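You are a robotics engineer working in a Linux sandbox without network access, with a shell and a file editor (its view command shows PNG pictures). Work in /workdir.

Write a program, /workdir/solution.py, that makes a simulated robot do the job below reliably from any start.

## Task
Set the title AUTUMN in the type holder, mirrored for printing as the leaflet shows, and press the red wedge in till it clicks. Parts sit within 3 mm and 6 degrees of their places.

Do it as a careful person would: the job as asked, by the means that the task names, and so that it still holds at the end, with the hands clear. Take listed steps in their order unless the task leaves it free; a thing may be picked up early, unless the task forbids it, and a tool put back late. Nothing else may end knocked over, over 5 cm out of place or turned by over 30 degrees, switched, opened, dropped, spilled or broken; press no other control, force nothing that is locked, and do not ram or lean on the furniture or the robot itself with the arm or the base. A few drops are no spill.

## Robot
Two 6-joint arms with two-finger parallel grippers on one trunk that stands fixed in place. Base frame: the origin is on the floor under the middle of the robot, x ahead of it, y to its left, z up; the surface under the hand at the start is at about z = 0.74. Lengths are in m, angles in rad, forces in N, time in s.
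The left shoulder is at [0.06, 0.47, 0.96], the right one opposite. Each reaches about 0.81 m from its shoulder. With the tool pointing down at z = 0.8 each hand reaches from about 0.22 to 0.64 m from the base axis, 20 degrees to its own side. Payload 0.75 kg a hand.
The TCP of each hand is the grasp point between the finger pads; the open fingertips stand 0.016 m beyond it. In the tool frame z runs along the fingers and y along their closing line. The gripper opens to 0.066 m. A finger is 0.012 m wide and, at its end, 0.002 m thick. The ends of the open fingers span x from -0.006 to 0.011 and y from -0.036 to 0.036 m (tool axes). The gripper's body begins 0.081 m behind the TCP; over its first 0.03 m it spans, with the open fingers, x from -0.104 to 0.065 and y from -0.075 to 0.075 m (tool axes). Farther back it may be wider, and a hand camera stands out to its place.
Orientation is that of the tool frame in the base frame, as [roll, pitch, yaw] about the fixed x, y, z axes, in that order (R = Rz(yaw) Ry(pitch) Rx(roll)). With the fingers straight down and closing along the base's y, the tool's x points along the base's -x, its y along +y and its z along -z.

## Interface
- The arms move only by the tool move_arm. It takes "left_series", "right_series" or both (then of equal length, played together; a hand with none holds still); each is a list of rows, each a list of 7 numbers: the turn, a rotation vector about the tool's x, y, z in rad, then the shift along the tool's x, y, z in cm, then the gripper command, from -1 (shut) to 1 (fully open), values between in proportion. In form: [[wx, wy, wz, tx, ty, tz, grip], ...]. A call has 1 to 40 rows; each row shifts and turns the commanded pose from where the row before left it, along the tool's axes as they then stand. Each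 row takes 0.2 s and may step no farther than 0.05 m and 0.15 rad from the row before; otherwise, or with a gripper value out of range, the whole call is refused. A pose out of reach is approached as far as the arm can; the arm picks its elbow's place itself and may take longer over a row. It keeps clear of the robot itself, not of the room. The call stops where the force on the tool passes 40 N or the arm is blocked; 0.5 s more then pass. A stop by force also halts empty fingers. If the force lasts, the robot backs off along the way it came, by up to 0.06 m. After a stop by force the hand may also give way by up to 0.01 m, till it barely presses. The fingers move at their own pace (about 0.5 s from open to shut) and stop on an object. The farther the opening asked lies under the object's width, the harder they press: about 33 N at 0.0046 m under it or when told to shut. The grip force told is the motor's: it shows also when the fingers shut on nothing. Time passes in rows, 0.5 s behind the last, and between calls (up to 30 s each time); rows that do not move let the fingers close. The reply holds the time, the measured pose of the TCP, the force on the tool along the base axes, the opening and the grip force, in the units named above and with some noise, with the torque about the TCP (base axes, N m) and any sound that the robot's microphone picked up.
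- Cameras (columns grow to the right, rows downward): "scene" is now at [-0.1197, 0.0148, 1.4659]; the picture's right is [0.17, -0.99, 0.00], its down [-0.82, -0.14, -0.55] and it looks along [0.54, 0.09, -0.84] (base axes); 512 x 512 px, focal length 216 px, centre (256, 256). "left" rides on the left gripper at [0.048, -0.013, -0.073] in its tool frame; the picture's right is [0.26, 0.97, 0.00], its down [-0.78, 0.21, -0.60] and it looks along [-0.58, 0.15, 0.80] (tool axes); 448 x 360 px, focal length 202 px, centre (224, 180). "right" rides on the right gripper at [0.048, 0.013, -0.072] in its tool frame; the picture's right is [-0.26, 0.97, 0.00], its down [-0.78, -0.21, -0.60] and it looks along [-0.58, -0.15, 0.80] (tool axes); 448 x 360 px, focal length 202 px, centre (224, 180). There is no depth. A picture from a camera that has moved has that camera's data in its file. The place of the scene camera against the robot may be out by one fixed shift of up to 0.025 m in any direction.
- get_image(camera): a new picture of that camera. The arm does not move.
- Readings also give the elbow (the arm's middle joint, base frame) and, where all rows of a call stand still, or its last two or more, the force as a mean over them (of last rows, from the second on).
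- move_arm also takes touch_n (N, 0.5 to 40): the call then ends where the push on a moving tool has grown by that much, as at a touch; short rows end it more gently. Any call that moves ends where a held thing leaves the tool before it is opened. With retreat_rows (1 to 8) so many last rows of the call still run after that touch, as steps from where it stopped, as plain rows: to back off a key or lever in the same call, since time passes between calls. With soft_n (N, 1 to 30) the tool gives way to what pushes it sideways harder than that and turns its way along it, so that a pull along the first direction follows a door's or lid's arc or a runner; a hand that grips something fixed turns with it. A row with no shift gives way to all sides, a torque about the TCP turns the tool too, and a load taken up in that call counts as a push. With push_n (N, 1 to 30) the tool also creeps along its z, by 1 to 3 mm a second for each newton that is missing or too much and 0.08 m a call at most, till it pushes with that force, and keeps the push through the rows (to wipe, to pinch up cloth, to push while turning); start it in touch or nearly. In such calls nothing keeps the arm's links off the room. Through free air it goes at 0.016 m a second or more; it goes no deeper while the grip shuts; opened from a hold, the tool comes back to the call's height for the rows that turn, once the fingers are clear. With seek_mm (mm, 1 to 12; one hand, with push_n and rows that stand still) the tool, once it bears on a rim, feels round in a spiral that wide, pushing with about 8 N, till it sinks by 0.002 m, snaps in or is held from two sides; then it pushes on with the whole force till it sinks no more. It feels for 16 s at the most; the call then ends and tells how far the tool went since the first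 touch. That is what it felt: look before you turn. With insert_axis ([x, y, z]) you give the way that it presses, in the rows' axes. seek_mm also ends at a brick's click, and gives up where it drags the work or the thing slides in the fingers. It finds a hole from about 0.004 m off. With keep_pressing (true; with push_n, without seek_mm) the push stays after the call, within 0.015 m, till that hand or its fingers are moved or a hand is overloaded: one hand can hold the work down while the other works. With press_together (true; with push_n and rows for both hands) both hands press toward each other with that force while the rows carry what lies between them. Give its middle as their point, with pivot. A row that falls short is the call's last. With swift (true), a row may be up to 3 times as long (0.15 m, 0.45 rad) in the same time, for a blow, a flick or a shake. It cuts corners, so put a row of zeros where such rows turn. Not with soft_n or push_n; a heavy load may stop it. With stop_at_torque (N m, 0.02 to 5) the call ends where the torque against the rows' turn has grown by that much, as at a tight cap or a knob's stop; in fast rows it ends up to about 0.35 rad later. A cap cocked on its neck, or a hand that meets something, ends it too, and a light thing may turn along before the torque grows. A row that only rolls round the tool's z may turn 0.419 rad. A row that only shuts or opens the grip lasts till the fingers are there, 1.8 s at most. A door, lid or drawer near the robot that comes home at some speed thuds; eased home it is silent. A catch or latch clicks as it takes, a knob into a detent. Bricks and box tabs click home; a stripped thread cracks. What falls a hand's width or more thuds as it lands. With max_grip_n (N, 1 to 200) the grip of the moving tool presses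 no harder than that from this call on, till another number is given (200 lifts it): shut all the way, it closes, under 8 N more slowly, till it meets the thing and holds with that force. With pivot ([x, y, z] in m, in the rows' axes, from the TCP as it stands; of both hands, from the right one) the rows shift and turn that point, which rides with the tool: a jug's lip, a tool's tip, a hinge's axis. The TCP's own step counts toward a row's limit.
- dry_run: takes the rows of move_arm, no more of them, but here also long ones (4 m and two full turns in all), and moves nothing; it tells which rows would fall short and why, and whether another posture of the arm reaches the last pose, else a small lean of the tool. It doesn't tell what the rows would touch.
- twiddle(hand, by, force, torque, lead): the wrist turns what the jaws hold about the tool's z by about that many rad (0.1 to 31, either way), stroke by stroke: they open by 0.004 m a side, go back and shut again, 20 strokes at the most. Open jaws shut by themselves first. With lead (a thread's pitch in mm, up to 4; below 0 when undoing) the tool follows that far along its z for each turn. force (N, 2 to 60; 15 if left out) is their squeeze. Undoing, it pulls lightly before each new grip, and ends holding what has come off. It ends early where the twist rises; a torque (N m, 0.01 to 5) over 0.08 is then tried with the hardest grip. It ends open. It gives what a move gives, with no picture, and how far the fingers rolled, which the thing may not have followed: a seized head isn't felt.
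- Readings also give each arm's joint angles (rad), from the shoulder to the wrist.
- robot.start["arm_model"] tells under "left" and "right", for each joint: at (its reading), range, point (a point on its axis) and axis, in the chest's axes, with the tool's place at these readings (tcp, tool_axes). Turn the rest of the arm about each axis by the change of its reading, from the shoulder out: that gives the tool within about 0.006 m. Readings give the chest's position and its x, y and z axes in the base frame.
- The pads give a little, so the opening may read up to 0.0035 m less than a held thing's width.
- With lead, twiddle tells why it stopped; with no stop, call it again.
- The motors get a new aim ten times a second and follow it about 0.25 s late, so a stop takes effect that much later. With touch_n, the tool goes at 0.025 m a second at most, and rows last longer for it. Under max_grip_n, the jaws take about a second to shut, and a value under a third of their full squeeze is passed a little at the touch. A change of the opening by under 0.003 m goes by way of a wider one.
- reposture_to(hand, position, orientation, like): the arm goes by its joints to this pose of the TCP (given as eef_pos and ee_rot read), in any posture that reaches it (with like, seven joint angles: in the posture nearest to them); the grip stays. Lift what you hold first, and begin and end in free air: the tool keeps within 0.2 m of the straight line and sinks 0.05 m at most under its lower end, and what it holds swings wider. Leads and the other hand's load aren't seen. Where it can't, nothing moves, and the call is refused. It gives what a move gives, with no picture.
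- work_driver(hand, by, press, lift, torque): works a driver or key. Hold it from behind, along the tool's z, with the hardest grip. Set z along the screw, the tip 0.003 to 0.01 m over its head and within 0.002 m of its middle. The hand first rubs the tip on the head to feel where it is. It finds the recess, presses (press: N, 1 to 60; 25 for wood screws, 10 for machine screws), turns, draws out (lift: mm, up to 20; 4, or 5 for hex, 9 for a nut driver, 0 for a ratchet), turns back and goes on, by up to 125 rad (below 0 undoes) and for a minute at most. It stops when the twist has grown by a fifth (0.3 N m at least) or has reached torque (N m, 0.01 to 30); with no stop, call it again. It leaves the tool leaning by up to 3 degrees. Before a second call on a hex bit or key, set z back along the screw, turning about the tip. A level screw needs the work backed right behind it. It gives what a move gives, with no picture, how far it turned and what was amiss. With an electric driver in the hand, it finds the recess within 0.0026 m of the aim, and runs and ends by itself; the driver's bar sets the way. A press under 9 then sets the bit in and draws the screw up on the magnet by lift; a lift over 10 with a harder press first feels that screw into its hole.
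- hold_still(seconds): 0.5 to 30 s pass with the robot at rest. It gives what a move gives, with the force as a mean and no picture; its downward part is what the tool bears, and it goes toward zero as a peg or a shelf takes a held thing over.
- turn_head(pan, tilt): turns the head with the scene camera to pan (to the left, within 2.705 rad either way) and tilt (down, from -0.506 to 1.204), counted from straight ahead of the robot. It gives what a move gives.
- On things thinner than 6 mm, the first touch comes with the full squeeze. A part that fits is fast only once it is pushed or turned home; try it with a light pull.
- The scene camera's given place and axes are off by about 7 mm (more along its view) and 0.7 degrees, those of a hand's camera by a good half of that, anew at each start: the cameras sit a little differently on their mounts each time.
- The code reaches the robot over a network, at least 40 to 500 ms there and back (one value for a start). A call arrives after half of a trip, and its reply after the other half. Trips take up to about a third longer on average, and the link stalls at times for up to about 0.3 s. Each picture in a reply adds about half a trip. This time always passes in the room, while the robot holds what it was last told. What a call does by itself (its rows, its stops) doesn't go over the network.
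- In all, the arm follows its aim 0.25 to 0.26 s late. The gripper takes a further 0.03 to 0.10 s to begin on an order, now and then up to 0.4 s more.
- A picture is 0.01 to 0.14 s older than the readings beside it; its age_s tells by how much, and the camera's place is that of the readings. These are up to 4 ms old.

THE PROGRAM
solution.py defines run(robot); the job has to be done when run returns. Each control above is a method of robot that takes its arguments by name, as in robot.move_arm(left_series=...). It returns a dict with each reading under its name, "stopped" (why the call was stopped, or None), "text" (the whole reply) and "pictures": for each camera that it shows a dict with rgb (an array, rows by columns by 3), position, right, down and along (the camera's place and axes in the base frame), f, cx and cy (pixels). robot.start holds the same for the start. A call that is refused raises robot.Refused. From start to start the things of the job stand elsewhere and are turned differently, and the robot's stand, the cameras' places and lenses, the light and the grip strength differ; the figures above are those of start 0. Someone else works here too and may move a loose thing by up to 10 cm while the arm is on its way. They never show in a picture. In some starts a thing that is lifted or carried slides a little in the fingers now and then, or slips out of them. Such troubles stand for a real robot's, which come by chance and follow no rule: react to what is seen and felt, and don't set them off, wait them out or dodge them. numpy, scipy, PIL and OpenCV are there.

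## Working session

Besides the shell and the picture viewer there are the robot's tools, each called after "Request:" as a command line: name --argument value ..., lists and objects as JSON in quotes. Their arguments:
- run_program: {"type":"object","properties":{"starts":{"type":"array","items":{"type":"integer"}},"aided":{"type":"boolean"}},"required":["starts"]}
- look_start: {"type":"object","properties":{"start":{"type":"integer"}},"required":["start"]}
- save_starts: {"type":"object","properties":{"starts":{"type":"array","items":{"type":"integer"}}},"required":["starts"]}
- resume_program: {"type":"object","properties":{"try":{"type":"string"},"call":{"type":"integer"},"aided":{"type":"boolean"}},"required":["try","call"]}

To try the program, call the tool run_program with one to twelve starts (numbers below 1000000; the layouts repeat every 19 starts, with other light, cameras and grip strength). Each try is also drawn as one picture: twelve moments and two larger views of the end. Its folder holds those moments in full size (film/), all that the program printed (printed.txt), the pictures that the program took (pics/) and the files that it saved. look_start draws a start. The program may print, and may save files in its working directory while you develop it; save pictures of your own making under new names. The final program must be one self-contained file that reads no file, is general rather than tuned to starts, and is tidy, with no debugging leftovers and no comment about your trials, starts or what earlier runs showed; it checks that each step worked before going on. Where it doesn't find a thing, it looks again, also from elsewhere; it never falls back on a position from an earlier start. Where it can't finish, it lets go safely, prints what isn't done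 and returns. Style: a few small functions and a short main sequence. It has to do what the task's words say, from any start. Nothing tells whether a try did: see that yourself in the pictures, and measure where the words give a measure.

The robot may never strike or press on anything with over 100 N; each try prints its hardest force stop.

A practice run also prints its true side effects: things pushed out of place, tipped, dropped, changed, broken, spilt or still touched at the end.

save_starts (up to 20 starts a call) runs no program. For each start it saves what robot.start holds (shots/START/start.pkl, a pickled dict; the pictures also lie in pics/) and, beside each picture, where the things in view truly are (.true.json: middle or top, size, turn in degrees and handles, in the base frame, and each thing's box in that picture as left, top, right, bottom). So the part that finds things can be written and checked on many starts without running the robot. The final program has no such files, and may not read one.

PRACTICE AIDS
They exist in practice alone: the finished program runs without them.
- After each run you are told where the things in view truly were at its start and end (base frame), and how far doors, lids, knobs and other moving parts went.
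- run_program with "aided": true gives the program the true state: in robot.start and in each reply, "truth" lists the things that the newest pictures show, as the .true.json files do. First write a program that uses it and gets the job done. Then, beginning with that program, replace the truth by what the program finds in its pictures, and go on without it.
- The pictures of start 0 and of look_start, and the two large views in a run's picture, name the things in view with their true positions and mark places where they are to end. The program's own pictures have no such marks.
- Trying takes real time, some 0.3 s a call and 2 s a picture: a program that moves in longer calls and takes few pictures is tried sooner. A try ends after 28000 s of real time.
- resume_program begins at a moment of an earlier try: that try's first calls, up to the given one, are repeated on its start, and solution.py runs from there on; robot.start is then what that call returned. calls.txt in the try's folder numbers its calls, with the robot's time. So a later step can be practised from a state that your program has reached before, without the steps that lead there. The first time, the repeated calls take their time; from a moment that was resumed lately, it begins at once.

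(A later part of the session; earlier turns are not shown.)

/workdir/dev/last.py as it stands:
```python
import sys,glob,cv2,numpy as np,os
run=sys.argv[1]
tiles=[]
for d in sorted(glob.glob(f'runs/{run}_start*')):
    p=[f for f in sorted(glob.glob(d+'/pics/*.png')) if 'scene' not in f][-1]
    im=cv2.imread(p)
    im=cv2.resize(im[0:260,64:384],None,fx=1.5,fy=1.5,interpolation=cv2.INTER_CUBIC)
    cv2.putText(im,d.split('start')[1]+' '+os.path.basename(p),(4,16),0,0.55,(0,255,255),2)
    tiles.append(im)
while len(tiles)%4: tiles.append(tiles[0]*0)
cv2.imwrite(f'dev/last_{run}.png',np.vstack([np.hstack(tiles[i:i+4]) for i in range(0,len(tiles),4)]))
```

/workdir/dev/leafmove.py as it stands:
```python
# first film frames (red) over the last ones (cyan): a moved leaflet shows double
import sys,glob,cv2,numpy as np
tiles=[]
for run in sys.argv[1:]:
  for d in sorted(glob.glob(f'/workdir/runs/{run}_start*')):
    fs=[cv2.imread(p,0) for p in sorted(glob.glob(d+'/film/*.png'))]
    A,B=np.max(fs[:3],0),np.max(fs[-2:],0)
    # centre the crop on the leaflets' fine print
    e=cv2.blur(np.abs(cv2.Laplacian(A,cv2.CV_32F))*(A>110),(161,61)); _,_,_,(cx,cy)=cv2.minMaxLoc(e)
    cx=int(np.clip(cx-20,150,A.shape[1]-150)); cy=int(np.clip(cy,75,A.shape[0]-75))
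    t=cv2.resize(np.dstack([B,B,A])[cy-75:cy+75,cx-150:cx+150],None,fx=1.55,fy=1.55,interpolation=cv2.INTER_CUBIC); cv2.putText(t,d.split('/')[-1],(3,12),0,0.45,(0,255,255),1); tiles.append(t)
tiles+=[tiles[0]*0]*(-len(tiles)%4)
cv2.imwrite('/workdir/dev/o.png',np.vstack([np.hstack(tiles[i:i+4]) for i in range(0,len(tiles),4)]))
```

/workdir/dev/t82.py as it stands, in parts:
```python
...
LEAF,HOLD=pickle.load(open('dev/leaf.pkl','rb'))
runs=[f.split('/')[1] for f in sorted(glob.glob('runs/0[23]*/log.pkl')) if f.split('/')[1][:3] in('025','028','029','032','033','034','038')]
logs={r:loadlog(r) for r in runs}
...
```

Request:
run_program --starts '[720609,361737,172537,681285,211757,836546,839533,443700,119815,332722,968817,587231]' --aided true

```text
start 720609: the program ran to its end; ended at 656 s after 343 calls; force stops 0; side effects: none; picture: runs/039_start720609/film.png
truly, at the start (base frame, m): type holder middle [0.54, -0.118, 0.753], turned -89.0 degrees; letter-a type block middle [0.364, 0.052, 0.752], turned -61.0 degrees; letter-u type block middle [0.487, -0.317, 0.752], turned -120.0 degrees; letter-t type block middle [0.428, -0.28, 0.752], turned 60.0 degrees; letter-u type block middle [0.491, 0.03, 0.752], turned 99.0 degrees; letter-m type block middle [0.363, -0.334, 0.752], turned -143.0 degrees; letter-n type block middle [0.463, -0.108, 0.752], turned 0.0 degrees; locking wedge middle [0.553, 0.026, 0.75], turned -15.0 degrees; stove pillar middle [0.396, -0.431, 0.773], turned -90.0 degrees; stove pillar middle [0.396, -0.477, 0.773], turned -90.0 degrees; letter-w type block middle [0.376, -0.117, 0.752], turned -86.0 degrees; letter-v type block middle [0.431, -0.055, 0.752], turned -95.0 degrees; stove pillar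 middle [0.396, -0.523, 0.773], turned -90.0 degrees; pillar rack middle [0.396, -0.5, 0.746], turned -90.0 degrees; tealight middle [0.536, -0.475, 0.747], turned -90.0 degrees; seal handle middle [0.396, -0.569, 0.777], turned -90.0 degrees
truly, at the end (base frame, m): type holder middle [0.538, -0.118, 0.753], turned -88.0 degrees; letter-a type block middle [0.54, -0.189, 0.766], turned -88.0 degrees; letter-u type block middle [0.54, -0.165, 0.766], turned -88.0 degrees; letter-t type block middle [0.539, -0.143, 0.766], turned -88.0 degrees; letter-u type block middle [0.538, -0.121, 0.766], turned -88.0 degrees; letter-m type block middle [0.538, -0.094, 0.766], turned -88.0 degrees; letter-n type block middle [0.537, -0.065, 0.766], turned -88.0 degrees; locking wedge middle [0.536, -0.043, 0.764], turned 91.0 degrees; stove pillar middle [0.396, -0.431, 0.773], turned -90.0 degrees; stove pillar middle [0.396, -0.477, 0.773], turned -90.0 degrees; pillar rack middle [0.396, -0.5, 0.746], turned -90.0 degrees; seal handle middle [0.396, -0.569, 0.777], turned -90.0 degrees; letter-w type block middle [0.376, -0.117, 0.752], turned -86.0 degrees; tealight middle [0.536, -0.475, 0.747], turned -90.0 degrees; door lever middle [0.656, 0.362, 1.021], turned to -0.0 degrees (shut 0.0, open 40.0); square seal head middle [0.411, -0.65, 0.75], turned -78.0 degrees
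truly, parts that move: door lever turns from 0 (shut) to 40 (open) degrees: -0 at the start, -0 to -0 on the way, -0 at the end
fingers left call 9 [1.0 -3.4 2.9 0.1 -0.1 0.2] measured
fingers right call 18 [1.4 6.0 11.5 -0.4 -0.2 0.3] measured
!! call 316 ['heard: snap']
!! call 317 ['heard: pop']
!! call 337 ['heard: snap']
AUTUMN is set and the wedge has clicked in.
latched True row AUTUMNw done: calls 343 looks 76 real 835s

start 361737: the program ran to its end; ended at 689 s after 356 calls; force stops 0; side effects: none; picture: runs/039_start361737/film.png
truly, at the start (base frame, m): type holder middle [0.54, -0.119, 0.753], turned -89.0 degrees; letter-a type block middle [0.364, 0.052, 0.752], turned -61.0 degrees; letter-u type block middle [0.487, -0.318, 0.752], turned -120.0 degrees; letter-t type block middle [0.427, -0.28, 0.752], turned 60.0 degrees; letter-u type block middle [0.491, 0.03, 0.752], turned 99.0 degrees; letter-m type block middle [0.363, -0.334, 0.752], turned -143.0 degrees; letter-n type block middle [0.463, -0.108, 0.752], turned 0.0 degrees; locking wedge middle [0.553, 0.026, 0.75], turned -15.0 degrees; letter-v type block middle [0.431, -0.055, 0.752], turned -95.0 degrees; letter-w type block middle [0.376, -0.117, 0.752], turned -86.0 degrees; stove pillar middle [0.396, -0.431, 0.773], turned -90.0 degrees; stove pillar middle [0.396, -0.477, 0.773], turned -90.0 degrees; stove pillar middle [0.396, -0.523, 0.773], turned -90.0 degrees; pillar rack middle [0.396, -0.5, 0.746], turned -90.0 degrees; type leaflet middle [0.693, -0.107, 0.873], turned -91.0 degrees; seal handle middle [0.396, -0.569, 0.777], turned -90.0 degrees
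truly, at the end (base frame, m): type holder middle [0.54, -0.119, 0.753], turned -89.0 degrees; letter-a type block middle [0.541, -0.189, 0.766], turned -89.0 degrees; letter-u type block middle [0.54, -0.165, 0.766], turned -89.0 degrees; letter-t type block middle [0.54, -0.143, 0.766], turned -89.0 degrees; letter-u type block middle [0.54, -0.121, 0.766], turned -89.0 degrees; letter-m type block middle [0.539, -0.094, 0.766], turned -89.0 degrees; letter-n type block middle [0.539, -0.065, 0.766], turned -90.0 degrees; locking wedge middle [0.539, -0.043, 0.764], turned 90.0 degrees; stove pillar middle [0.396, -0.431, 0.773], turned -90.0 degrees; stove pillar middle [0.396, -0.477, 0.773], turned -90.0 degrees; pillar rack middle [0.396, -0.5, 0.746], turned -90.0 degrees; seal handle middle [0.396, -0.569, 0.777], turned -90.0 degrees; letter-w type block middle [0.376, -0.117, 0.752], turned -86.0 degrees; tealight middle [0.536, -0.475, 0.747], turned -90.0 degrees; door lever middle [0.656, 0.361, 1.021], turned to -0.0 degrees (shut 0.0, open 40.0); square seal head middle [0.411, -0.65, 0.75], turned -78.0 degrees
truly, parts that move: door lever turns from 0 (shut) to 40 (open) degrees: -0 at the start, -0 to -0 on the way, -0 at the end
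fingers left call 9 [-0.1 2.3 -2.2 -0.1 -0.1 0.0] measured
fingers right call 18 [-1.0 -2.7 6.5 0.1 -0.0 0.3] measured
Setback: the U isn't where it was.
!! call 350 ['heard: snap']
AUTUMN is set and the wedge has clicked in.
latched True row AUTUMNw done: calls 356 looks 84 real 858s

start 172537: the program ran to its end; ended at 892 s after 405 calls; force stops 0; side effects: none; picture: runs/039_start172537/film.png
truly, at the start (base frame, m): type holder middle [0.539, -0.045, 0.753], turned -94.0 degrees; letter-a type block middle [0.452, 0.051, 0.752], turned -21.0 degrees; letter-u type block middle [0.447, -0.057, 0.752], turned -85.0 degrees; letter-t type block middle [0.553, -0.239, 0.752], turned 165.0 degrees; letter-u type block middle [0.513, 0.151, 0.752], turned -163.0 degrees; letter-m type block middle [0.377, -0.125, 0.752], turned -133.0 degrees; letter-n type block middle [0.36, 0.065, 0.752], turned 128.0 degrees; locking wedge middle [0.489, -0.18, 0.75], turned -127.0 degrees; letter-w type block middle [0.376, -0.067, 0.752], turned -86.0 degrees; letter-v type block middle [0.431, -0.005, 0.752], turned -95.0 degrees; stove pillar middle [0.396, -0.381, 0.773], turned -90.0 degrees; type leaflet middle [0.695, -0.079, 0.873], turned -91.0 degrees; stove pillar middle [0.396, -0.427, 0.773], turned -90.0 degrees; pillar rack middle [0.396, -0.45, 0.746], turned -90.0 degrees; stove pillar middle [0.396, -0.473, 0.773], turned -90.0 degrees
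truly, at the end (base frame, m): type holder middle [0.539, -0.045, 0.753], turned -93.0 degrees; letter-a type block middle [0.534, -0.115, 0.766], turned -93.0 degrees; letter-u type block middle [0.536, -0.091, 0.766], turned -93.0 degrees; letter-t type block middle [0.537, -0.069, 0.766], turned -93.0 degrees; letter-u type block middle [0.538, -0.047, 0.766], turned -93.0 degrees; letter-m type block middle [0.54, -0.02, 0.766], turned -93.0 degrees; letter-n type block middle [0.541, 0.009, 0.766], turned -92.0 degrees; locking wedge middle [0.543, 0.031, 0.764], turned 85.0 degrees; stove pillar middle [0.396, -0.381, 0.773], turned -90.0 degrees; stove pillar middle [0.396, -0.427, 0.773], turned -90.0 degrees; stove pillar middle [0.396, -0.473, 0.773], turned -90.0 degrees; pillar rack middle [0.396, -0.45, 0.746], turned -90.0 degrees; seal handle middle [0.396, -0.519, 0.777], turned -90.0 degrees; tealight middle [0.536, -0.425, 0.747], turned -90.0 degrees; letter-w type block middle [0.376, -0.067, 0.752], turned -86.0 degrees; door lever middle [0.656, 0.411, 1.021], turned to -0.0 degrees (shut 0.0, open 40.0)
truly, parts that move: door lever turns from 0 (shut) to 40 (open) degrees: -0 at the start, -0 to -0 on the way, -0 at the end
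fingers left call 9 [-2.5 5.6 -7.7 -0.2 0.1 0.3] measured
fingers right call 18 [1.2 1.2 -1.0 -0.1 0.1 0.4] measured
!! call 364 ['heard: snap']
!! call 368 ['heard: pop']
!! call 392 ['heard: snap']
AUTUMN is set and the wedge has clicked in.
latched True row AUTUMNw done: calls 405 looks 83 real 979s

start 681285: the program ran to its end; ended at 610 s after 302 calls; force stops 0; side effects: none; picture: runs/039_start681285/film.png
truly, at the start (base frame, m): type holder middle [0.534, -0.026, 0.753], turned -95.0 degrees; letter-a type block middle [0.504, 0.122, 0.752], turned -136.0 degrees; letter-u type block middle [0.342, -0.11, 0.752], turned -156.0 degrees; letter-t type block middle [0.502, -0.275, 0.752], turned -94.0 degrees; letter-u type block middle [0.416, 0.146, 0.752], turned -80.0 degrees; letter-m type block middle [0.416, -0.191, 0.752], turned 70.0 degrees; letter-n type block middle [0.41, -0.115, 0.752], turned -139.0 degrees; locking wedge middle [0.48, 0.177, 0.75], turned 81.0 degrees; letter-w type block middle [0.376, -0.017, 0.752], turned -86.0 degrees; letter-v type block middle [0.431, 0.045, 0.752], turned -95.0 degrees; stove pillar middle [0.396, -0.331, 0.773], turned -90.0 degrees; stove pillar middle [0.396, -0.377, 0.773], turned -90.0 degrees
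truly, at the end (base frame, m): type holder middle [0.533, -0.026, 0.753], turned -95.0 degrees; letter-a type block middle [0.527, -0.096, 0.766], turned -96.0 degrees; letter-u type block middle [0.529, -0.072, 0.766], turned -96.0 degrees; letter-t type block middle [0.531, -0.05, 0.766], turned -96.0 degrees; letter-u type block middle [0.533, -0.029, 0.766], turned -96.0 degrees; letter-m type block middle [0.535, -0.002, 0.766], turned -96.0 degrees; letter-n type block middle [0.538, 0.028, 0.766], turned 84.0 degrees; locking wedge middle [0.541, 0.049, 0.764], turned 85.0 degrees; stove pillar middle [0.396, -0.377, 0.773], turned -90.0 degrees; stove pillar middle [0.396, -0.331, 0.773], turned -90.0 degrees; stove pillar middle [0.396, -0.423, 0.773], turned -90.0 degrees; seal handle middle [0.396, -0.469, 0.777], turned -90.0 degrees; pillar rack middle [0.396, -0.4, 0.746], turned -90.0 degrees; square seal head middle [0.411, -0.55, 0.75], turned -78.0 degrees; tealight middle [0.536, -0.375, 0.747], turned -90.0 degrees; sealing set board middle [0.516, -0.525, 0.747], turned -90.0 degrees
fingers left call 9 [-0.7 1.8 -2.9 0.2 -0.0 0.1] measured
fingers right call 18 [-2.1 -2.6 5.7 0.0 -0.1 0.0] measured
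!! call 294 ['heard: snap']
AUTUMN is set and the wedge has clicked in.
latched True row AUTUMNw done: calls 302 looks 72 real 786s

start 211757: the program ran to its end; ended at 713 s after 338 calls; force stops 0; side effects: none; picture: runs/039_start211757/film.png
truly, at the start (base frame, m): type holder middle [0.534, -0.026, 0.753], turned -95.0 degrees; letter-a type block middle [0.504, 0.121, 0.752], turned -136.0 degrees; letter-u type block middle [0.342, -0.11, 0.752], turned -156.0 degrees; letter-t type block middle [0.502, -0.275, 0.752], turned -94.0 degrees; letter-u type block middle [0.416, 0.146, 0.752], turned -80.0 degrees; letter-m type block middle [0.416, -0.191, 0.752], turned 70.0 degrees; letter-n type block middle [0.41, -0.115, 0.752], turned -139.0 degrees; locking wedge middle [0.48, 0.177, 0.75], turned 81.0 degrees; stove pillar middle [0.396, -0.331, 0.773], turned -90.0 degrees; stove pillar middle [0.396, -0.377, 0.773], turned -90.0 degrees; letter-v type block middle [0.431, 0.045, 0.752], turned -95.0 degrees; stove pillar middle [0.396, -0.423, 0.773], turned -90.0 degrees; pillar rack middle [0.396, -0.4, 0.746], turned -90.0 degrees; seal handle middle [0.396, -0.469, 0.777], turned -90.0 degrees; letter-w type block middle [0.376, -0.017, 0.752], turned -86.0 degrees; tealight middle [0.536, -0.375, 0.747], turned -90.0 degrees
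truly, at the end (base frame, m): type holder middle [0.534, -0.026, 0.753], turned -95.0 degrees; letter-a type block middle [0.527, -0.096, 0.766], turned -95.0 degrees; letter-u type block middle [0.529, -0.073, 0.766], turned -95.0 degrees; letter-t type block middle [0.531, -0.05, 0.766], turned -95.0 degrees; letter-u type block middle [0.534, -0.028, 0.766], turned -95.0 degrees; letter-m type block middle [0.537, -0.001, 0.766], turned -95.0 degrees; letter-n type block middle [0.539, 0.028, 0.766], turned -95.0 degrees; locking wedge middle [0.541, 0.049, 0.764], turned 86.0 degrees; stove pillar middle [0.396, -0.377, 0.773], turned -90.0 degrees; stove pillar middle [0.396, -0.331, 0.773], turned -90.0 degrees; stove pillar middle [0.396, -0.423, 0.773], turned -90.0 degrees; seal handle middle [0.396, -0.469, 0.777], turned -90.0 degrees; pillar rack middle [0.396, -0.4, 0.746], turned -90.0 degrees; square seal head middle [0.411, -0.55, 0.75], turned -78.0 degrees; tealight middle [0.536, -0.375, 0.747], turned -90.0 degrees; sealing set board middle [0.516, -0.525, 0.747], turned -90.0 degrees
truly, parts that move: door lever turns from 0 (shut) to 40 (open) degrees: -0 at the start, -0 to -0 on the way, -0 at the end
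fingers left call 9 [-1.4 2.6 -1.5 -0.1 -0.1 -0.2] measured
fingers right call 18 [-0.7 1.9 2.3 -0.2 -0.1 -0.1] measured
!! call 330 ['heard: snap']
AUTUMN is set and the wedge has clicked in.
latched True row AUTUMNw done: calls 338 looks 73 real 807s

start 836546: the program ran to its end; ended at 737 s after 367 calls; force stops 0; side effects: none; picture: runs/039_start836546/film.png
truly, at the start (base frame, m): type holder middle [0.518, 0.031, 0.753], turned 74.0 degrees; letter-a type block middle [0.408, 0.177, 0.752], turned 81.0 degrees; letter-u type block middle [0.505, -0.167, 0.752], turned 156.0 degrees; letter-t type block middle [0.348, -0.089, 0.752], turned 6.0 degrees; letter-u type block middle [0.398, -0.093, 0.752], turned -95.0 degrees; letter-m type block middle [0.405, -0.178, 0.752], turned -157.0 degrees; letter-n type block middle [0.352, 0.143, 0.752], turned 113.0 degrees; locking wedge middle [0.452, -0.194, 0.75], turned -9.0 degrees; letter-v type block middle [0.431, 0.045, 0.752], turned -95.0 degrees; letter-w type block middle [0.376, -0.017, 0.752], turned -86.0 degrees; type leaflet middle [0.693, -0.012, 0.873], turned -90.0 degrees; stove pillar middle [0.396, -0.331, 0.773], turned -90.0 degrees; door lever middle [0.656, 0.461, 1.021], turned to -0.0 degrees (shut 0.0, open 40.0); stove pillar middle [0.396, -0.377, 0.773], turned -90.0 degrees
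truly, at the end (base frame, m): type holder middle [0.517, 0.031, 0.753], turned 75.0 degrees; letter-a type block middle [0.536, 0.099, 0.766], turned 75.0 degrees; letter-u type block middle [0.518, 0.033, 0.766], turned 75.0 degrees; letter-t type block middle [0.524, 0.055, 0.766], turned 75.0 degrees; letter-u type block middle [0.53, 0.076, 0.766], turned 75.0 degrees; letter-m type block middle [0.511, 0.007, 0.766], turned 75.0 degrees; letter-n type block middle [0.503, -0.021, 0.766], turned 74.0 degrees; locking wedge middle [0.497, -0.042, 0.764], turned -106.0 degrees; stove pillar middle [0.396, -0.377, 0.773], turned -90.0 degrees; stove pillar middle [0.396, -0.331, 0.773], turned -90.0 degrees; stove pillar middle [0.396, -0.423, 0.773], turned -90.0 degrees; seal handle middle [0.396, -0.469, 0.777], turned -90.0 degrees; pillar rack middle [0.396, -0.4, 0.746], turned -90.0 degrees; square seal head middle [0.411, -0.55, 0.75], turned -78.0 degrees; tealight middle [0.536, -0.375, 0.747], turned -90.0 degrees; sealing set board middle [0.516, -0.525, 0.747], turned -90.0 degrees
truly, parts that move: door lever turns from 0 (shut) to 40 (open) degrees: -0 at the start, -0 to -0 on the way, -0 at the end
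fingers left call 9 [1.0 3.6 5.1 -0.1 0.0 0.1] measured
fingers right call 18 [-4.1 4.9 1.5 -0.2 -0.3 0.2] measured
!! call 361 ['heard: snap']
AUTUMN is set and the wedge has clicked in.
latched True row AUTUMNw done: calls 367 looks 75 real 904s

start 839533: the program ran to its end; ended at 714 s after 326 calls; force stops 0; side effects: none; picture: runs/039_start839533/film.png
truly, at the start (base frame, m): type holder middle [0.491, -0.002, 0.753], turned -89.0 degrees; letter-a type block middle [0.404, 0.05, 0.752], turned 38.0 degrees; letter-u type block middle [0.381, -0.09, 0.752], turned -141.0 degrees; letter-t type block middle [0.453, -0.237, 0.752], turned 122.0 degrees; letter-u type block middle [0.298, -0.205, 0.752], turned 173.0 degrees; letter-m type block middle [0.381, -0.281, 0.752], turned -113.0 degrees; letter-n type block middle [0.33, 0.12, 0.752], turned -85.0 degrees; locking wedge middle [0.313, 0.054, 0.75], turned -152.0 degrees; letter-w type block middle [0.326, -0.067, 0.752], turned -86.0 degrees; stove pillar middle [0.346, -0.381, 0.773], turned -90.0 degrees; letter-v type block middle [0.381, -0.005, 0.752], turned -95.0 degrees; stove pillar middle [0.346, -0.427, 0.773], turned -90.0 degrees; type leaflet middle [0.644, -0.038, 0.873], turned -92.0 degrees; tealight middle [0.486, -0.425, 0.747], turned -90.0 degrees; stove pillar middle [0.346, -0.473, 0.773], turned -90.0 degrees; pillar rack middle [0.346, -0.45, 0.746], turned -90.0 degrees
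truly, at the end (base frame, m): type holder middle [0.508, 0.022, 0.753], turned -90.0 degrees; letter-a type block middle [0.507, -0.048, 0.766], turned -90.0 degrees; letter-u type block middle [0.507, -0.024, 0.766], turned -90.0 degrees; letter-t type block middle [0.507, -0.002, 0.766], turned -90.0 degrees; letter-u type block middle [0.508, 0.02, 0.766], turned -90.0 degrees; letter-m type block middle [0.507, 0.047, 0.766], turned -90.0 degrees; letter-n type block middle [0.508, 0.076, 0.766], turned -90.0 degrees; locking wedge middle [0.508, 0.098, 0.764], turned 90.0 degrees; stove pillar middle [0.346, -0.381, 0.773], turned -90.0 degrees; stove pillar middle [0.346, -0.427, 0.773], turned -90.0 degrees; stove pillar middle [0.346, -0.473, 0.773], turned -90.0 degrees; pillar rack middle [0.346, -0.45, 0.746], turned -90.0 degrees; seal handle middle [0.346, -0.519, 0.777], turned -90.0 degrees; tealight middle [0.486, -0.425, 0.747], turned -90.0 degrees; square seal head middle [0.361, -0.6, 0.75], turned -78.0 degrees; door lever middle [0.606, 0.411, 1.021], turned to -0.0 degrees (shut 0.0, open 40.0)
truly, parts that move: door lever turns from 0 (shut) to 40 (open) degrees: -0 at the start, -0 to -0 on the way, -0 at the end
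fingers left call 9 [0.7 3.1 8.1 -0.2 0.2 -0.5] measured
fingers right call 18 [-3.0 0.9 -3.1 -0.0 -0.1 0.5] measured
!! call 320 ['heard: snap']
AUTUMN is set and the wedge has clicked in.
latched True row AUTUMNw done: calls 326 looks 71 real 824s

start 443700: the program ran to its end; ended at 595 s after 288 calls; force stops 0; side effects: none; picture: runs/039_start443700/film.png
truly, at the start (base frame, m): type holder middle [0.48, 0.098, 0.753], turned -95.0 degrees; letter-a type block middle [0.324, 0.2, 0.752], turned 65.0 degrees; letter-u type block middle [0.303, -0.101, 0.752], turned -32.0 degrees; letter-t type block middle [0.402, 0.01, 0.752], turned -142.0 degrees; letter-u type block middle [0.435, -0.223, 0.752], turned -16.0 degrees; letter-m type block middle [0.449, -0.158, 0.752], turned 115.0 degrees; letter-n type block middle [0.455, 0.246, 0.752], turned 82.0 degrees; locking wedge middle [0.336, 0.278, 0.75], turned 147.0 degrees; letter-v type block middle [0.381, 0.095, 0.752], turned -95.0 degrees; letter-w type block middle [0.326, 0.033, 0.752], turned -86.0 degrees; stove pillar middle [0.346, -0.281, 0.773], turned -90.0 degrees; type leaflet middle [0.639, 0.057, 0.873], turned -89.0 degrees; stove pillar middle [0.346, -0.327, 0.773], turned -90.0 degrees; stove pillar middle [0.346, -0.373, 0.773], turned -90.0 degrees; pillar rack middle [0.346, -0.35, 0.746], turned -90.0 degrees; seal handle middle [0.346, -0.419, 0.777], turned -90.0 degrees
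truly, at the end (base frame, m): type holder middle [0.48, 0.098, 0.753], turned -95.0 degrees; letter-a type block middle [0.474, 0.028, 0.766], turned -95.0 degrees; letter-u type block middle [0.477, 0.052, 0.766], turned -95.0 degrees; letter-t type block middle [0.478, 0.074, 0.766], turned -95.0 degrees; letter-u type block middle [0.48, 0.095, 0.766], turned -95.0 degrees; letter-m type block middle [0.482, 0.123, 0.766], turned -95.0 degrees; letter-n type block middle [0.485, 0.152, 0.766], turned -95.0 degrees; locking wedge middle [0.487, 0.173, 0.764], turned 85.0 degrees; seal handle middle [0.346, -0.419, 0.777], turned -90.0 degrees; stove pillar middle [0.346, -0.373, 0.773], turned -90.0 degrees; stove pillar middle [0.346, -0.327, 0.773], turned -90.0 degrees; stove pillar middle [0.346, -0.281, 0.773], turned -90.0 degrees; pillar rack middle [0.346, -0.35, 0.746], turned -90.0 degrees; square seal head middle [0.361, -0.5, 0.75], turned -78.0 degrees; tealight middle [0.486, -0.325, 0.747], turned -90.0 degrees; sealing set board middle [0.466, -0.475, 0.747], turned -90.0 degrees
truly, parts that move: door lever turns from 0 (shut) to 40 (open) degrees: -0 at the start, -0 to -0 on the way, -0 at the end
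fingers left call 9 [3.0 3.1 -3.2 -0.1 -0.0 0.1] measured
fingers right call 18 [-1.5 1.6 0.3 -0.0 -0.0 0.4] measured
!! call 279 ['heard: snap']
AUTUMN is set and the wedge has clicked in.
latched True row AUTUMNw done: calls 288 looks 68 real 732s

start 119815: the program ran to its end; ended at 529 s after 243 calls; force stops 0; side effects: none; picture: runs/039_start119815/film.png
truly, at the start (base frame, m): type holder middle [0.408, -0.037, 0.753], turned 89.0 degrees; letter-a type block middle [0.303, 0.131, 0.752], turned 41.0 degrees; letter-u type block middle [0.435, -0.222, 0.752], turned -142.0 degrees; letter-t type block middle [0.381, -0.194, 0.752], turned -102.0 degrees; letter-u type block middle [0.384, -0.268, 0.752], turned 23.0 degrees; letter-m type block middle [0.285, -0.203, 0.752], turned -161.0 degrees; letter-n type block middle [0.427, 0.131, 0.752], turned -122.0 degrees; locking wedge middle [0.333, 0.061, 0.75], turned -98.0 degrees; letter-v type block middle [0.331, -0.005, 0.752], turned -95.0 degrees; letter-w type block middle [0.276, -0.067, 0.752], turned -86.0 degrees; stove pillar middle [0.296, -0.381, 0.773], turned -90.0 degrees; type leaflet middle [0.597, -0.126, 0.873], turned -89.0 degrees; stove pillar middle [0.296, -0.427, 0.773], turned -90.0 degrees; tealight middle [0.436, -0.425, 0.747], turned -90.0 degrees; stove pillar middle [0.296, -0.473, 0.773], turned -90.0 degrees; pillar rack middle [0.296, -0.45, 0.746], turned -90.0 degrees
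truly, at the end (base frame, m): type holder middle [0.408, -0.037, 0.753], turned 89.0 degrees; letter-a type block middle [0.409, 0.034, 0.766], turned 89.0 degrees; letter-u type block middle [0.408, -0.035, 0.766], turned 89.0 degrees; letter-t type block middle [0.408, -0.012, 0.766], turned 89.0 degrees; letter-u type block middle [0.409, 0.01, 0.766], turned 89.0 degrees; letter-m type block middle [0.407, -0.062, 0.766], turned 89.0 degrees; letter-n type block middle [0.407, -0.091, 0.766], turned 89.0 degrees; locking wedge middle [0.407, -0.113, 0.764], turned -91.0 degrees; stove pillar middle [0.296, -0.381, 0.773], turned -90.0 degrees; stove pillar middle [0.296, -0.427, 0.773], turned -90.0 degrees; stove pillar middle [0.296, -0.473, 0.773], turned -90.0 degrees; pillar rack middle [0.296, -0.45, 0.746], turned -90.0 degrees; seal handle middle [0.296, -0.519, 0.777], turned -90.0 degrees; tealight middle [0.436, -0.425, 0.747], turned -90.0 degrees; door lever middle [0.556, 0.411, 1.021], turned to -0.0 degrees (shut 0.0, open 40.0); square seal head middle [0.311, -0.6, 0.75], turned -78.0 degrees
truly, parts that move: door lever turns from 0 (shut) to 40 (open) degrees: -0 at the start, -0 to -0 on the way, -0 at the end; door turns from 0 (shut) to 100 (open) degrees: 0 at the start, 0 to 0 on the way, 0 at the end
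fingers left call 9 [-0.0 1.7 3.2 0.1 0.1 -0.2] measured
fingers right call 18 [4.4 0.7 5.9 0.0 -0.0 0.3] measured
!! call 236 ['heard: snap']
AUTUMN is set and the wedge has clicked in.
latched True row AUTUMNw done: calls 243 looks 62 real 674s

start 332722: the program ran to its end; ended at 783 s after 320 calls; force stops 0; side effects: none; picture: runs/039_start332722/film.png
truly, at the start (base frame, m): type holder middle [0.475, -0.003, 0.753], turned 72.0 degrees; letter-a type block middle [0.325, 0.179, 0.752], turned 103.0 degrees; letter-u type block middle [0.449, -0.168, 0.752], turned 151.0 degrees; letter-t type block middle [0.364, 0.126, 0.752], turned 51.0 degrees; letter-u type block middle [0.315, 0.072, 0.752], turned 121.0 degrees; letter-m type block middle [0.45, -0.257, 0.752], turned 23.0 degrees; letter-n type block middle [0.43, 0.139, 0.752], turned 165.0 degrees; locking wedge middle [0.363, -0.167, 0.75], turned 161.0 degrees; letter-w type block middle [0.326, -0.067, 0.752], turned -86.0 degrees; letter-v type block middle [0.381, -0.005, 0.752], turned -95.0 degrees; stove pillar middle [0.346, -0.381, 0.773], turned -90.0 degrees; type leaflet middle [0.645, -0.045, 0.873], turned -90.0 degrees; door lever middle [0.606, 0.411, 1.021], turned to -0.0 degrees (shut 0.0, open 40.0); stove pillar middle [0.346, -0.427, 0.773], turned -90.0 degrees; pillar rack middle [0.346, -0.45, 0.746], turned -90.0 degrees; stove pillar middle [0.346, -0.473, 0.773], turned -90.0 degrees
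truly, at the end (base frame, m): type holder middle [0.475, -0.003, 0.753], turned 72.0 degrees; letter-a type block middle [0.496, 0.064, 0.766], turned 72.0 degrees; letter-u type block middle [0.476, -0.001, 0.766], turned 72.0 degrees; letter-t type block middle [0.482, 0.021, 0.766], turned 72.0 degrees; letter-u type block middle [0.489, 0.041, 0.766], turned 72.0 degrees; letter-m type block middle [0.468, -0.026, 0.766], turned 72.0 degrees; letter-n type block middle [0.458, -0.054, 0.766], turned 72.0 degrees; stove pillar middle [0.346, -0.381, 0.773], turned -90.0 degrees; stove pillar middle [0.346, -0.427, 0.773], turned -90.0 degrees; stove pillar middle [0.346, -0.473, 0.773], turned -90.0 degrees; pillar rack middle [0.346, -0.45, 0.746], turned -90.0 degrees; seal handle middle [0.346, -0.519, 0.777], turned -90.0 degrees; tealight middle [0.486, -0.425, 0.747], turned -90.0 degrees; square seal head middle [0.361, -0.6, 0.75], turned -78.0 degrees; door lever middle [0.606, 0.411, 1.021], turned to -0.0 degrees (shut 0.0, open 40.0); letter-w type block middle [0.326, -0.067, 0.752], turned -86.0 degrees
truly, parts that move: door lever turns from 0 (shut) to 40 (open) degrees: -0 at the start, -0 to -0 on the way, -0 at the end
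fingers left call 9 [0.9 3.4 -0.0 -0.1 0.2 0.2] measured
fingers right call 18 [-0.1 0.4 4.9 0.1 -0.0 -0.3] measured
Setback: the wedge isn't where it was.
Setback: the wedge isn't where it was.
!! call 312 ['heard: snap']
AUTUMN is set and the wedge has clicked in.
latched True row AUTUMNw done: calls 320 looks 87 real 860s

start 968817: the program ran to its end; ended at 515 s after 278 calls; force stops 0; side effects: none; picture: runs/039_start968817/film.png
truly, at the start (base frame, m): type holder middle [0.477, 0.039, 0.753], turned -103.0 degrees; letter-a type block middle [0.296, 0.1, 0.752], turned -161.0 degrees; letter-u type block middle [0.474, -0.196, 0.752], turned -35.0 degrees; letter-t type block middle [0.472, -0.12, 0.752], turned -102.0 degrees; letter-u type block middle [0.36, -0.105, 0.752], turned 43.0 degrees; letter-m type block middle [0.304, -0.043, 0.752], turned -38.0 degrees; letter-n type block middle [0.379, 0.023, 0.752], turned -48.0 degrees; locking wedge middle [0.442, 0.193, 0.75], turned -93.0 degrees; stove pillar middle [0.346, -0.281, 0.773], turned -90.0 degrees; letter-w type block middle [0.326, 0.033, 0.752], turned -86.0 degrees; stove pillar middle [0.346, -0.327, 0.773], turned -90.0 degrees; letter-v type block middle [0.381, 0.095, 0.752], turned -95.0 degrees; stove pillar middle [0.346, -0.373, 0.773], turned -90.0 degrees; pillar rack middle [0.346, -0.35, 0.746], turned -90.0 degrees; seal handle middle [0.346, -0.419, 0.777], turned -90.0 degrees; tealight middle [0.486, -0.325, 0.747], turned -90.0 degrees
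truly, at the end (base frame, m): type holder middle [0.477, 0.039, 0.753], turned -103.0 degrees; letter-a type block middle [0.46, -0.029, 0.766], turned -103.0 degrees; letter-u type block middle [0.477, 0.037, 0.766], turned -103.0 degrees; letter-t type block middle [0.471, 0.016, 0.766], turned -103.0 degrees; letter-u type block middle [0.467, -0.006, 0.766], turned -103.0 degrees; letter-m type block middle [0.483, 0.063, 0.766], turned -103.0 degrees; letter-n type block middle [0.49, 0.092, 0.766], turned -103.0 degrees; locking wedge middle [0.494, 0.113, 0.764], turned 77.0 degrees; seal handle middle [0.346, -0.419, 0.777], turned -90.0 degrees; stove pillar middle [0.346, -0.373, 0.773], turned -90.0 degrees; stove pillar middle [0.346, -0.327, 0.773], turned -90.0 degrees; stove pillar middle [0.346, -0.281, 0.773], turned -90.0 degrees; pillar rack middle [0.346, -0.35, 0.746], turned -90.0 degrees; square seal head middle [0.361, -0.5, 0.75], turned -78.0 degrees; tealight middle [0.486, -0.325, 0.747], turned -90.0 degrees; sealing set board middle [0.466, -0.475, 0.747], turned -90.0 degrees
truly, parts that move: door lever turns from 0 (shut) to 40 (open) degrees: -0 at the start, -0 to -0 on the way, -0 at the end
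fingers left call 9 [-1.5 0.5 2.1 -0.1 0.0 -0.1] measured
fingers right call 18 [-0.6 2.6 -0.6 0.0 0.0 -0.3] measured
!! call 270 ['heard: snap']
AUTUMN is set and the wedge has clicked in.
latched True row AUTUMNw done: calls 278 looks 65 real 665s

start 587231: the program ran to its end; ended at 773 s after 405 calls; force stops 0; side effects: none; picture: runs/039_start587231/film.png
truly, at the start (base frame, m): type holder middle [0.539, -0.045, 0.753], turned -94.0 degrees; letter-a type block middle [0.452, 0.051, 0.752], turned -21.0 degrees; letter-u type block middle [0.447, -0.057, 0.752], turned -85.0 degrees; letter-t type block middle [0.553, -0.239, 0.752], turned 165.0 degrees; letter-u type block middle [0.513, 0.151, 0.752], turned -163.0 degrees; letter-m type block middle [0.377, -0.125, 0.752], turned -133.0 degrees; letter-n type block middle [0.36, 0.065, 0.752], turned 128.0 degrees; locking wedge middle [0.489, -0.18, 0.75], turned -127.0 degrees; letter-v type block middle [0.431, -0.005, 0.752], turned -95.0 degrees; letter-w type block middle [0.376, -0.067, 0.752], turned -86.0 degrees; stove pillar middle [0.396, -0.381, 0.773], turned -90.0 degrees; door lever middle [0.656, 0.411, 1.021], turned to -0.0 degrees (shut 0.0, open 40.0); stove pillar middle [0.396, -0.427, 0.773], turned -90.0 degrees; type leaflet middle [0.695, -0.079, 0.873], turned -91.0 degrees; pillar rack middle [0.396, -0.45, 0.746], turned -90.0 degrees; stove pillar middle [0.396, -0.473, 0.773], turned -90.0 degrees
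truly, at the end (base frame, m): type holder middle [0.539, -0.045, 0.753], turned -94.0 degrees; letter-a type block middle [0.534, -0.116, 0.766], turned -94.0 degrees; letter-u type block middle [0.536, -0.092, 0.766], turned -94.0 degrees; letter-u type block middle [0.539, -0.048, 0.766], turned -94.0 degrees; letter-m type block middle [0.541, -0.021, 0.766], turned -93.0 degrees; letter-n type block middle [0.542, 0.009, 0.766], turned -93.0 degrees; locking wedge middle [0.544, 0.03, 0.764], turned 88.0 degrees; stove pillar middle [0.396, -0.381, 0.773], turned -90.0 degrees; stove pillar middle [0.396, -0.427, 0.773], turned -90.0 degrees; stove pillar middle [0.396, -0.473, 0.773], turned -90.0 degrees; pillar rack middle [0.396, -0.45, 0.746], turned -90.0 degrees; seal handle middle [0.396, -0.519, 0.777], turned -90.0 degrees; tealight middle [0.536, -0.425, 0.747], turned -90.0 degrees; letter-w type block middle [0.376, -0.067, 0.752], turned -86.0 degrees; sealing set board middle [0.516, -0.575, 0.747], turned -90.0 degrees; door lever middle [0.656, 0.411, 1.021], turned to -0.0 degrees (shut 0.0, open 40.0)
truly, parts that move: door lever turns from 0 (shut) to 40 (open) degrees: -0 at the start, -0 to -0 on the way, -0 at the end
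fingers left call 9 [-2.1 0.7 3.6 -0.1 -0.2 0.2] measured
fingers right call 18 [-0.2 0.5 8.6 -0.1 -0.1 0.2] measured
!! call 396 ['heard: snap']
AUTUMN is set and the wedge has clicked in.
latched True row AUTUMNw done: calls 405 looks 85 real 869s
```

```bash
cd /workdir; grep -n -i "symm\|half.turn\|nick" src/p*.py | head -30; sed -i "s/in('025','028','029','032','033','034','038')/in('039',)/" dev/t82.py; python dev/t82.py 2>&1 | tail -14; python dev/leafmove.py 039; python dev/last.py 039
```

```text
[0, 1, 2, 3, 4, 5, 6, 7, 8, 9, 10, 11, 12, 13, 14, 15, 16, 17, 18]
039_start119815 1 foot err [-6. -3.  1.] off [-1. -2.] nearest [(22, 114, 1), (22, 117, 5), (23, 113, 1)]
039_start172537 17 foot err [-6. -4. -1.] off [0. 2.] nearest [(18, 364, 1), (18, 365, 1), (18, 366, 1)]
039_start211757 2 foot err [-7. -3.  1.] off [-2. -3.] nearest [(13, 309, 1), (14, 310, 1), (15, 276, 1)]
039_start332722 13 foot err [-6. -4. -2.] off [1. 1.] nearest [(19, 38, 1), (19, 39, 1), (19, 42, 1)]
039_start361737 15 foot err [-6. -4. -1.] off [ -4. -11.] nearest [(24, 34, 1), (24, 36, 1), (24, 37, 1)]
039_start443700 12 foot err [-7. -3.  0.] off [  7. -10.] nearest [(16, 277, 1), (16, 278, 1), (16, 279, 1)]
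039_start587231 17 foot err [-4. -4. -3.] off [2. 1.] nearest [(17, 374, 1), (18, 372, 1), (19, 371, 1)]
039_start681285 2 foot err [-1. -1. -1.] off [-2. -5.] nearest [(15, 238, 1), (15, 274, 1), (16, 232, 1)]
039_start720609 15 foot err [-3. -3. -2.] off [-4. -8.] nearest [(24, 260, 1), (25, 316, 1), (26, 44, 1)]
039_start836546 14 foot err [-5. -3. -1.] off [-3. -7.] nearest [(16, 98, 1), (16, 99, 1), (16, 100, 1)]
039_start839533 18 foot err [ 0. -1. -2.] off [-1. -1.] nearest [(8, 119, 1), (9, 92, 1), (10, 90, 1)]
039_start968817 7 foot err [-3. -1.  1.] off [-4. -2.] nearest [(15, 270, 1), (16, 268, 1), (16, 269, 1)]
```

View /workdir/runs/039_start681285/film.png

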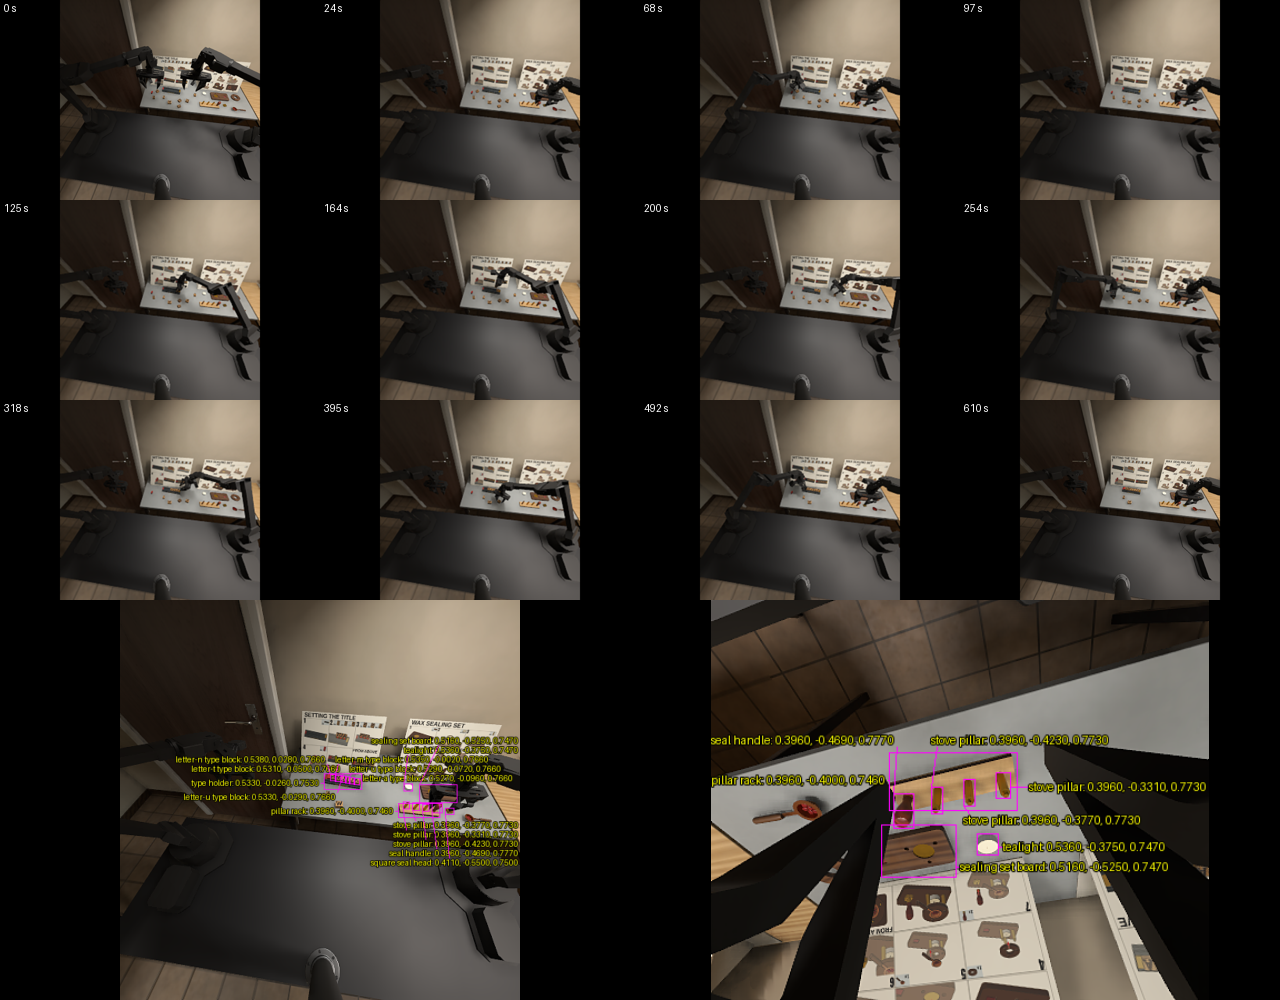

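```bash
cd /workdir; cat src/p2*.py; grep -n "'N'\|\"N\"" src/p*.py
```

```text
# ---------------------------------------------------------------- shapes (given in mm)

WIDTH = dict(A=25, U=23, T=21, M=31, N=27, W=35, V=19, wedge=14)
DEPTH, BODY, TYPE_HIGH, WEDGE_HIGH = 30, 21, 23, 19.5
LEDGE, FLOOR, RAIL_TOP, RAIL_IN, RAIL_OUT, STOP, END = 14, 15, 23.3, 15.9, 23.1, 83.7, 97
WEDGE_PROFILE = [-4.4, 0, 4.4, 0, 7, 6, 7, WEDGE_HIGH, -7, WEDGE_HIGH, -7, 6]
GLYPHS = dict(
    A=[[-2, 12.6, 1.8, 12.6, 9.6, -10.5, 11.4, -10.7, 11.4, -12.5, 4.6, -12.5, 4.6, -10.7, 6.9, -10.3, 5, -4.2, -2.2, -4.2,
        -3.9, -10.3, -1.4, -10.7, -1.4, -12.5, -10.6, -12.5, -10.6, -10.7, -8.7, -10.2], [1.3, 7.2, -1.2, -1.9, 4.1, -1.9]],
    U=[[-10, 12.5, -3, 12.5, -3, 10.6, -5.2, 10.2, -5.2, -5, -3.8, -8, -1, -9.2, 2, -8, 3.3, -5, 3.3, 10.2, 0.6, 10.6, 0.6, 12.5,
        10.3, 12.5, 10.3, 10.6, 8.4, 10.2, 8.4, -5, 6.5, -9.7, 3.5, -11.9, 0, -12.5, -3.5, -11.7, -6, -9.3, -7.5, -5, -7.5, 10.2, -10, 10.6]],
    T=[[-9.2, 12.5, 9.2, 12.5, 9.2, 5.2, 7.4, 5.2, 6.6, 9.7, 2.4, 9.7, 2.4, -10.1, 5.3, -10.6, 5.3, -12.5, -5.3, -12.5, -5.3, -10.6,
        -2.4, -10.1, -2.4, 9.7, -6.6, 9.7, -7.4, 5.2, -9.2, 5.2]],
    M=[[-14.2, 12.5, -6, 12.5, 0.2, -2.5, 5.7, 12.5, 14, 12.5, 14, 10.6, 11.2, 10, 11.2, -10, 14, -10.6, 14, -12.5, 6, -12.5, 6, -10.6,
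        8.8, -10, 8.8, 6, 2, -12.5, 0.3, -12.5, -6.4, 5.8, -6.4, -10, -3.5, -10.6, -3.5, -12.5, -14.2, -12.5, -14.2, -10.6, -11.7, -10,
        -11.7, 10, -14.2, 10.6]],
    N=[[-12, 12.5, -3.5, 12.5, -3.5, 10.6, -6.3, 10, -6.3, -1.7, 4.5, 12.5, 12.2, 12.5, 12.2, 10.6, 9.1, 10, 9.1, -10, 12.2, -10.6,
        12.2, -12.5, 3.7, -12.5, 3.7, -10.6, 6.4, -10, 6.3, 6.2, -6.3, -12.5, -8.9, -12.5, -8.9, 10, -12, 10.6]],
    W=[[-16.1, 12.5, -8.4, 12.5, -8.4, 10.6, -11.2, 10, -7.9, -2, -2.9, 10.4, -0.6, 10.4, 4.7, -2, 8.8, 10, 6.2, 10.6, 6.2, 12.5,
        16.1, 12.5, 16.1, 10.6, 14.2, 10, 7.2, -12.5, 4.8, -12.5, -0.4, 1.8, -5.4, -12.5, -7.8, -12.5, -14, 10, -16.1, 10.6]],
    V=[[-8, 12.5, -3.4, 12.5, -3.4, 10.6, -4.5, 10, -1.2, -3, 2.5, 10, 1.2, 10.6, 1.2, 12.5, 8, 12.5, 8, 10.6, 6.8, 10, 0.9, -12.5,
        -0.9, -12.5, -6.7, 10, -8, 10.6]])

# Mixes of red, green and blue that are greater inside an outline than outside; GREY: either way.
WARM, RED, INK, DARK, GREY = (0.7, 0, -0.7), (0.4, -0.8, 0.4), (-0.7, 0, 0.7), (-0.08, -0.08, -0.08), (0, 0, 0)

# edges: per short piece its two ends, the normals of its two faces and its tint. solids: boxes that hide things.
Shape = namedtuple("Shape", "edges solids corners glyph")


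def edge(a, b, normal, other_normal, tint, length=4):
    ends = np.linspace(a, b, int(np.ceil(norm(np.subtract(b, a)) / length)) + 1) * MM
    return [(p, q, normal, other_normal, tint) for p, q in zip(ends, ends[1:])]


def prism(outline, low, high, tint, length=4):
    """Edge pieces of an upright prism whose outline runs clockwise."""
    points, pieces = np.reshape(outline, (-1, 2)).astype(float), []
    normals = [np.array([a[1] - b[1], b[0] - a[0], 0]) / norm(b - a) for a, b in zip(points, np.roll(points, -1, 0))]
    for i, (a, b) in enumerate(zip(points, np.roll(points, -1, 0))):
        if norm(b - a) > 2:
            pieces += edge([*a, high], [*b, high], normals[i], (0, 0, 1), tint, length)
            pieces += edge([*a, low], [*b, low], normals[i], (0, 0, -1), tint, length)
        if high - low > 5:
            pieces += edge([*a, low], [*a, high], normals[i], normals[i - 1], tint, length)
    return pieces


def box(x, y, z, tint, length=4):
    return prism([x[0], y[0], x[0], y[1], x[1], y[1], x[1], y[0]], *z, tint, length)


def block_shape(letter):
    body = ((-WIDTH[letter] / 2, WIDTH[letter] / 2), (-DEPTH / 2, DEPTH / 2), (0, BODY))
    edges = box(*body, WARM) + [piece for line in GLYPHS[letter] for piece in prism(line, BODY, TYPE_HIGH, INK)]
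    glyph = [[np.c_[np.reshape(line, (-1, 2)), np.full(len(line) // 2, z)] * MM for line in GLYPHS[letter]] for z in (BODY, TYPE_HIGH)]
    return Shape(np.array(edges), np.array([body]) * MM, grid(*body) * MM, glyph)


def wedge_shape():
    profile = np.reshape(WEDGE_PROFILE, (-1, 2))[::-1]
    edges = np.array(prism(profile, -14.5, 14.5, RED))
    edges[:, :4] = apply(roll(np.pi / 2), edges[:, :4])
    corners = np.array([(x, y, z) for x, z in profile for y in (-14.5, 14.5)])
    solids = [((-7, 7), (-14.5, 14.5), (6, WEDGE_HIGH)), ((-4.4, 4.4), (-14.5, 14.5), (0, 6))]
    return Shape(edges, np.array(solids) * MM, corners * MM, [])


def holder_shape():
    """A base, two rails, the brass stop and the red end."""
    parts = [((-END, END), (-29.6, 29.6), (0, LEDGE), GREY),
             ((-END, END), (RAIL_IN, RAIL_OUT), (LEDGE, RAIL_TOP), GREY), ((-END, END), (-RAIL_OUT, -RAIL_IN), (LEDGE, RAIL_TOP), GREY),
             ((STOP, END), (-RAIL_IN, RAIL_IN), (LEDGE, 26), WARM), ((-END, -STOP), (-RAIL_IN, RAIL_IN), (LEDGE, 22.4), RED)]
    edges = np.array([piece for part in parts for piece in box(*part, 8 if part[3] is GREY else 4)])
    off_table = edges[:, :2, 2].max(1) > 0
    return Shape(edges[off_table], np.array([part[:3] for part in parts]) * MM, grid((-END, END), (-30, 30), (0, 27)) * MM, [])


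FINGER_BACK, FINGER_FRONT = ((-2.9, 0.1, 15), (-18.9, 4.5, -30)), ((7, 3.2, 15), (12.7, 14.3, -12))


def finger_points(points, opening, sign):
    """Points of one finger, given outward from its pad, in the tool's frame (mm)."""
    return (np.array(points, float) + (0, opening / MM / 2, 0)) * (1, sign, 1)


def fingers_shape(opening):
    """The lines where the fingers stand out against the table, as the hand's camera sees them."""
    edges = []
    for s in (-1, 1):
        for line, outward in ((FINGER_BACK, (0, -s, 0)), (FINGER_FRONT, (0, 0.3 * s, 1)), (((-1.4, 0, 16), (5.5, 0, 16)), (0, -s, 1))):
            edges += edge(*finger_points(line, opening, s), outward, (0, 0, 0), DARK)
    return Shape(np.array(edges), [], None, [])


SHAPES = {**{letter: block_shape(letter) for letter in GLYPHS}, "wedge": wedge_shape(), "holder": holder_shape()}
```

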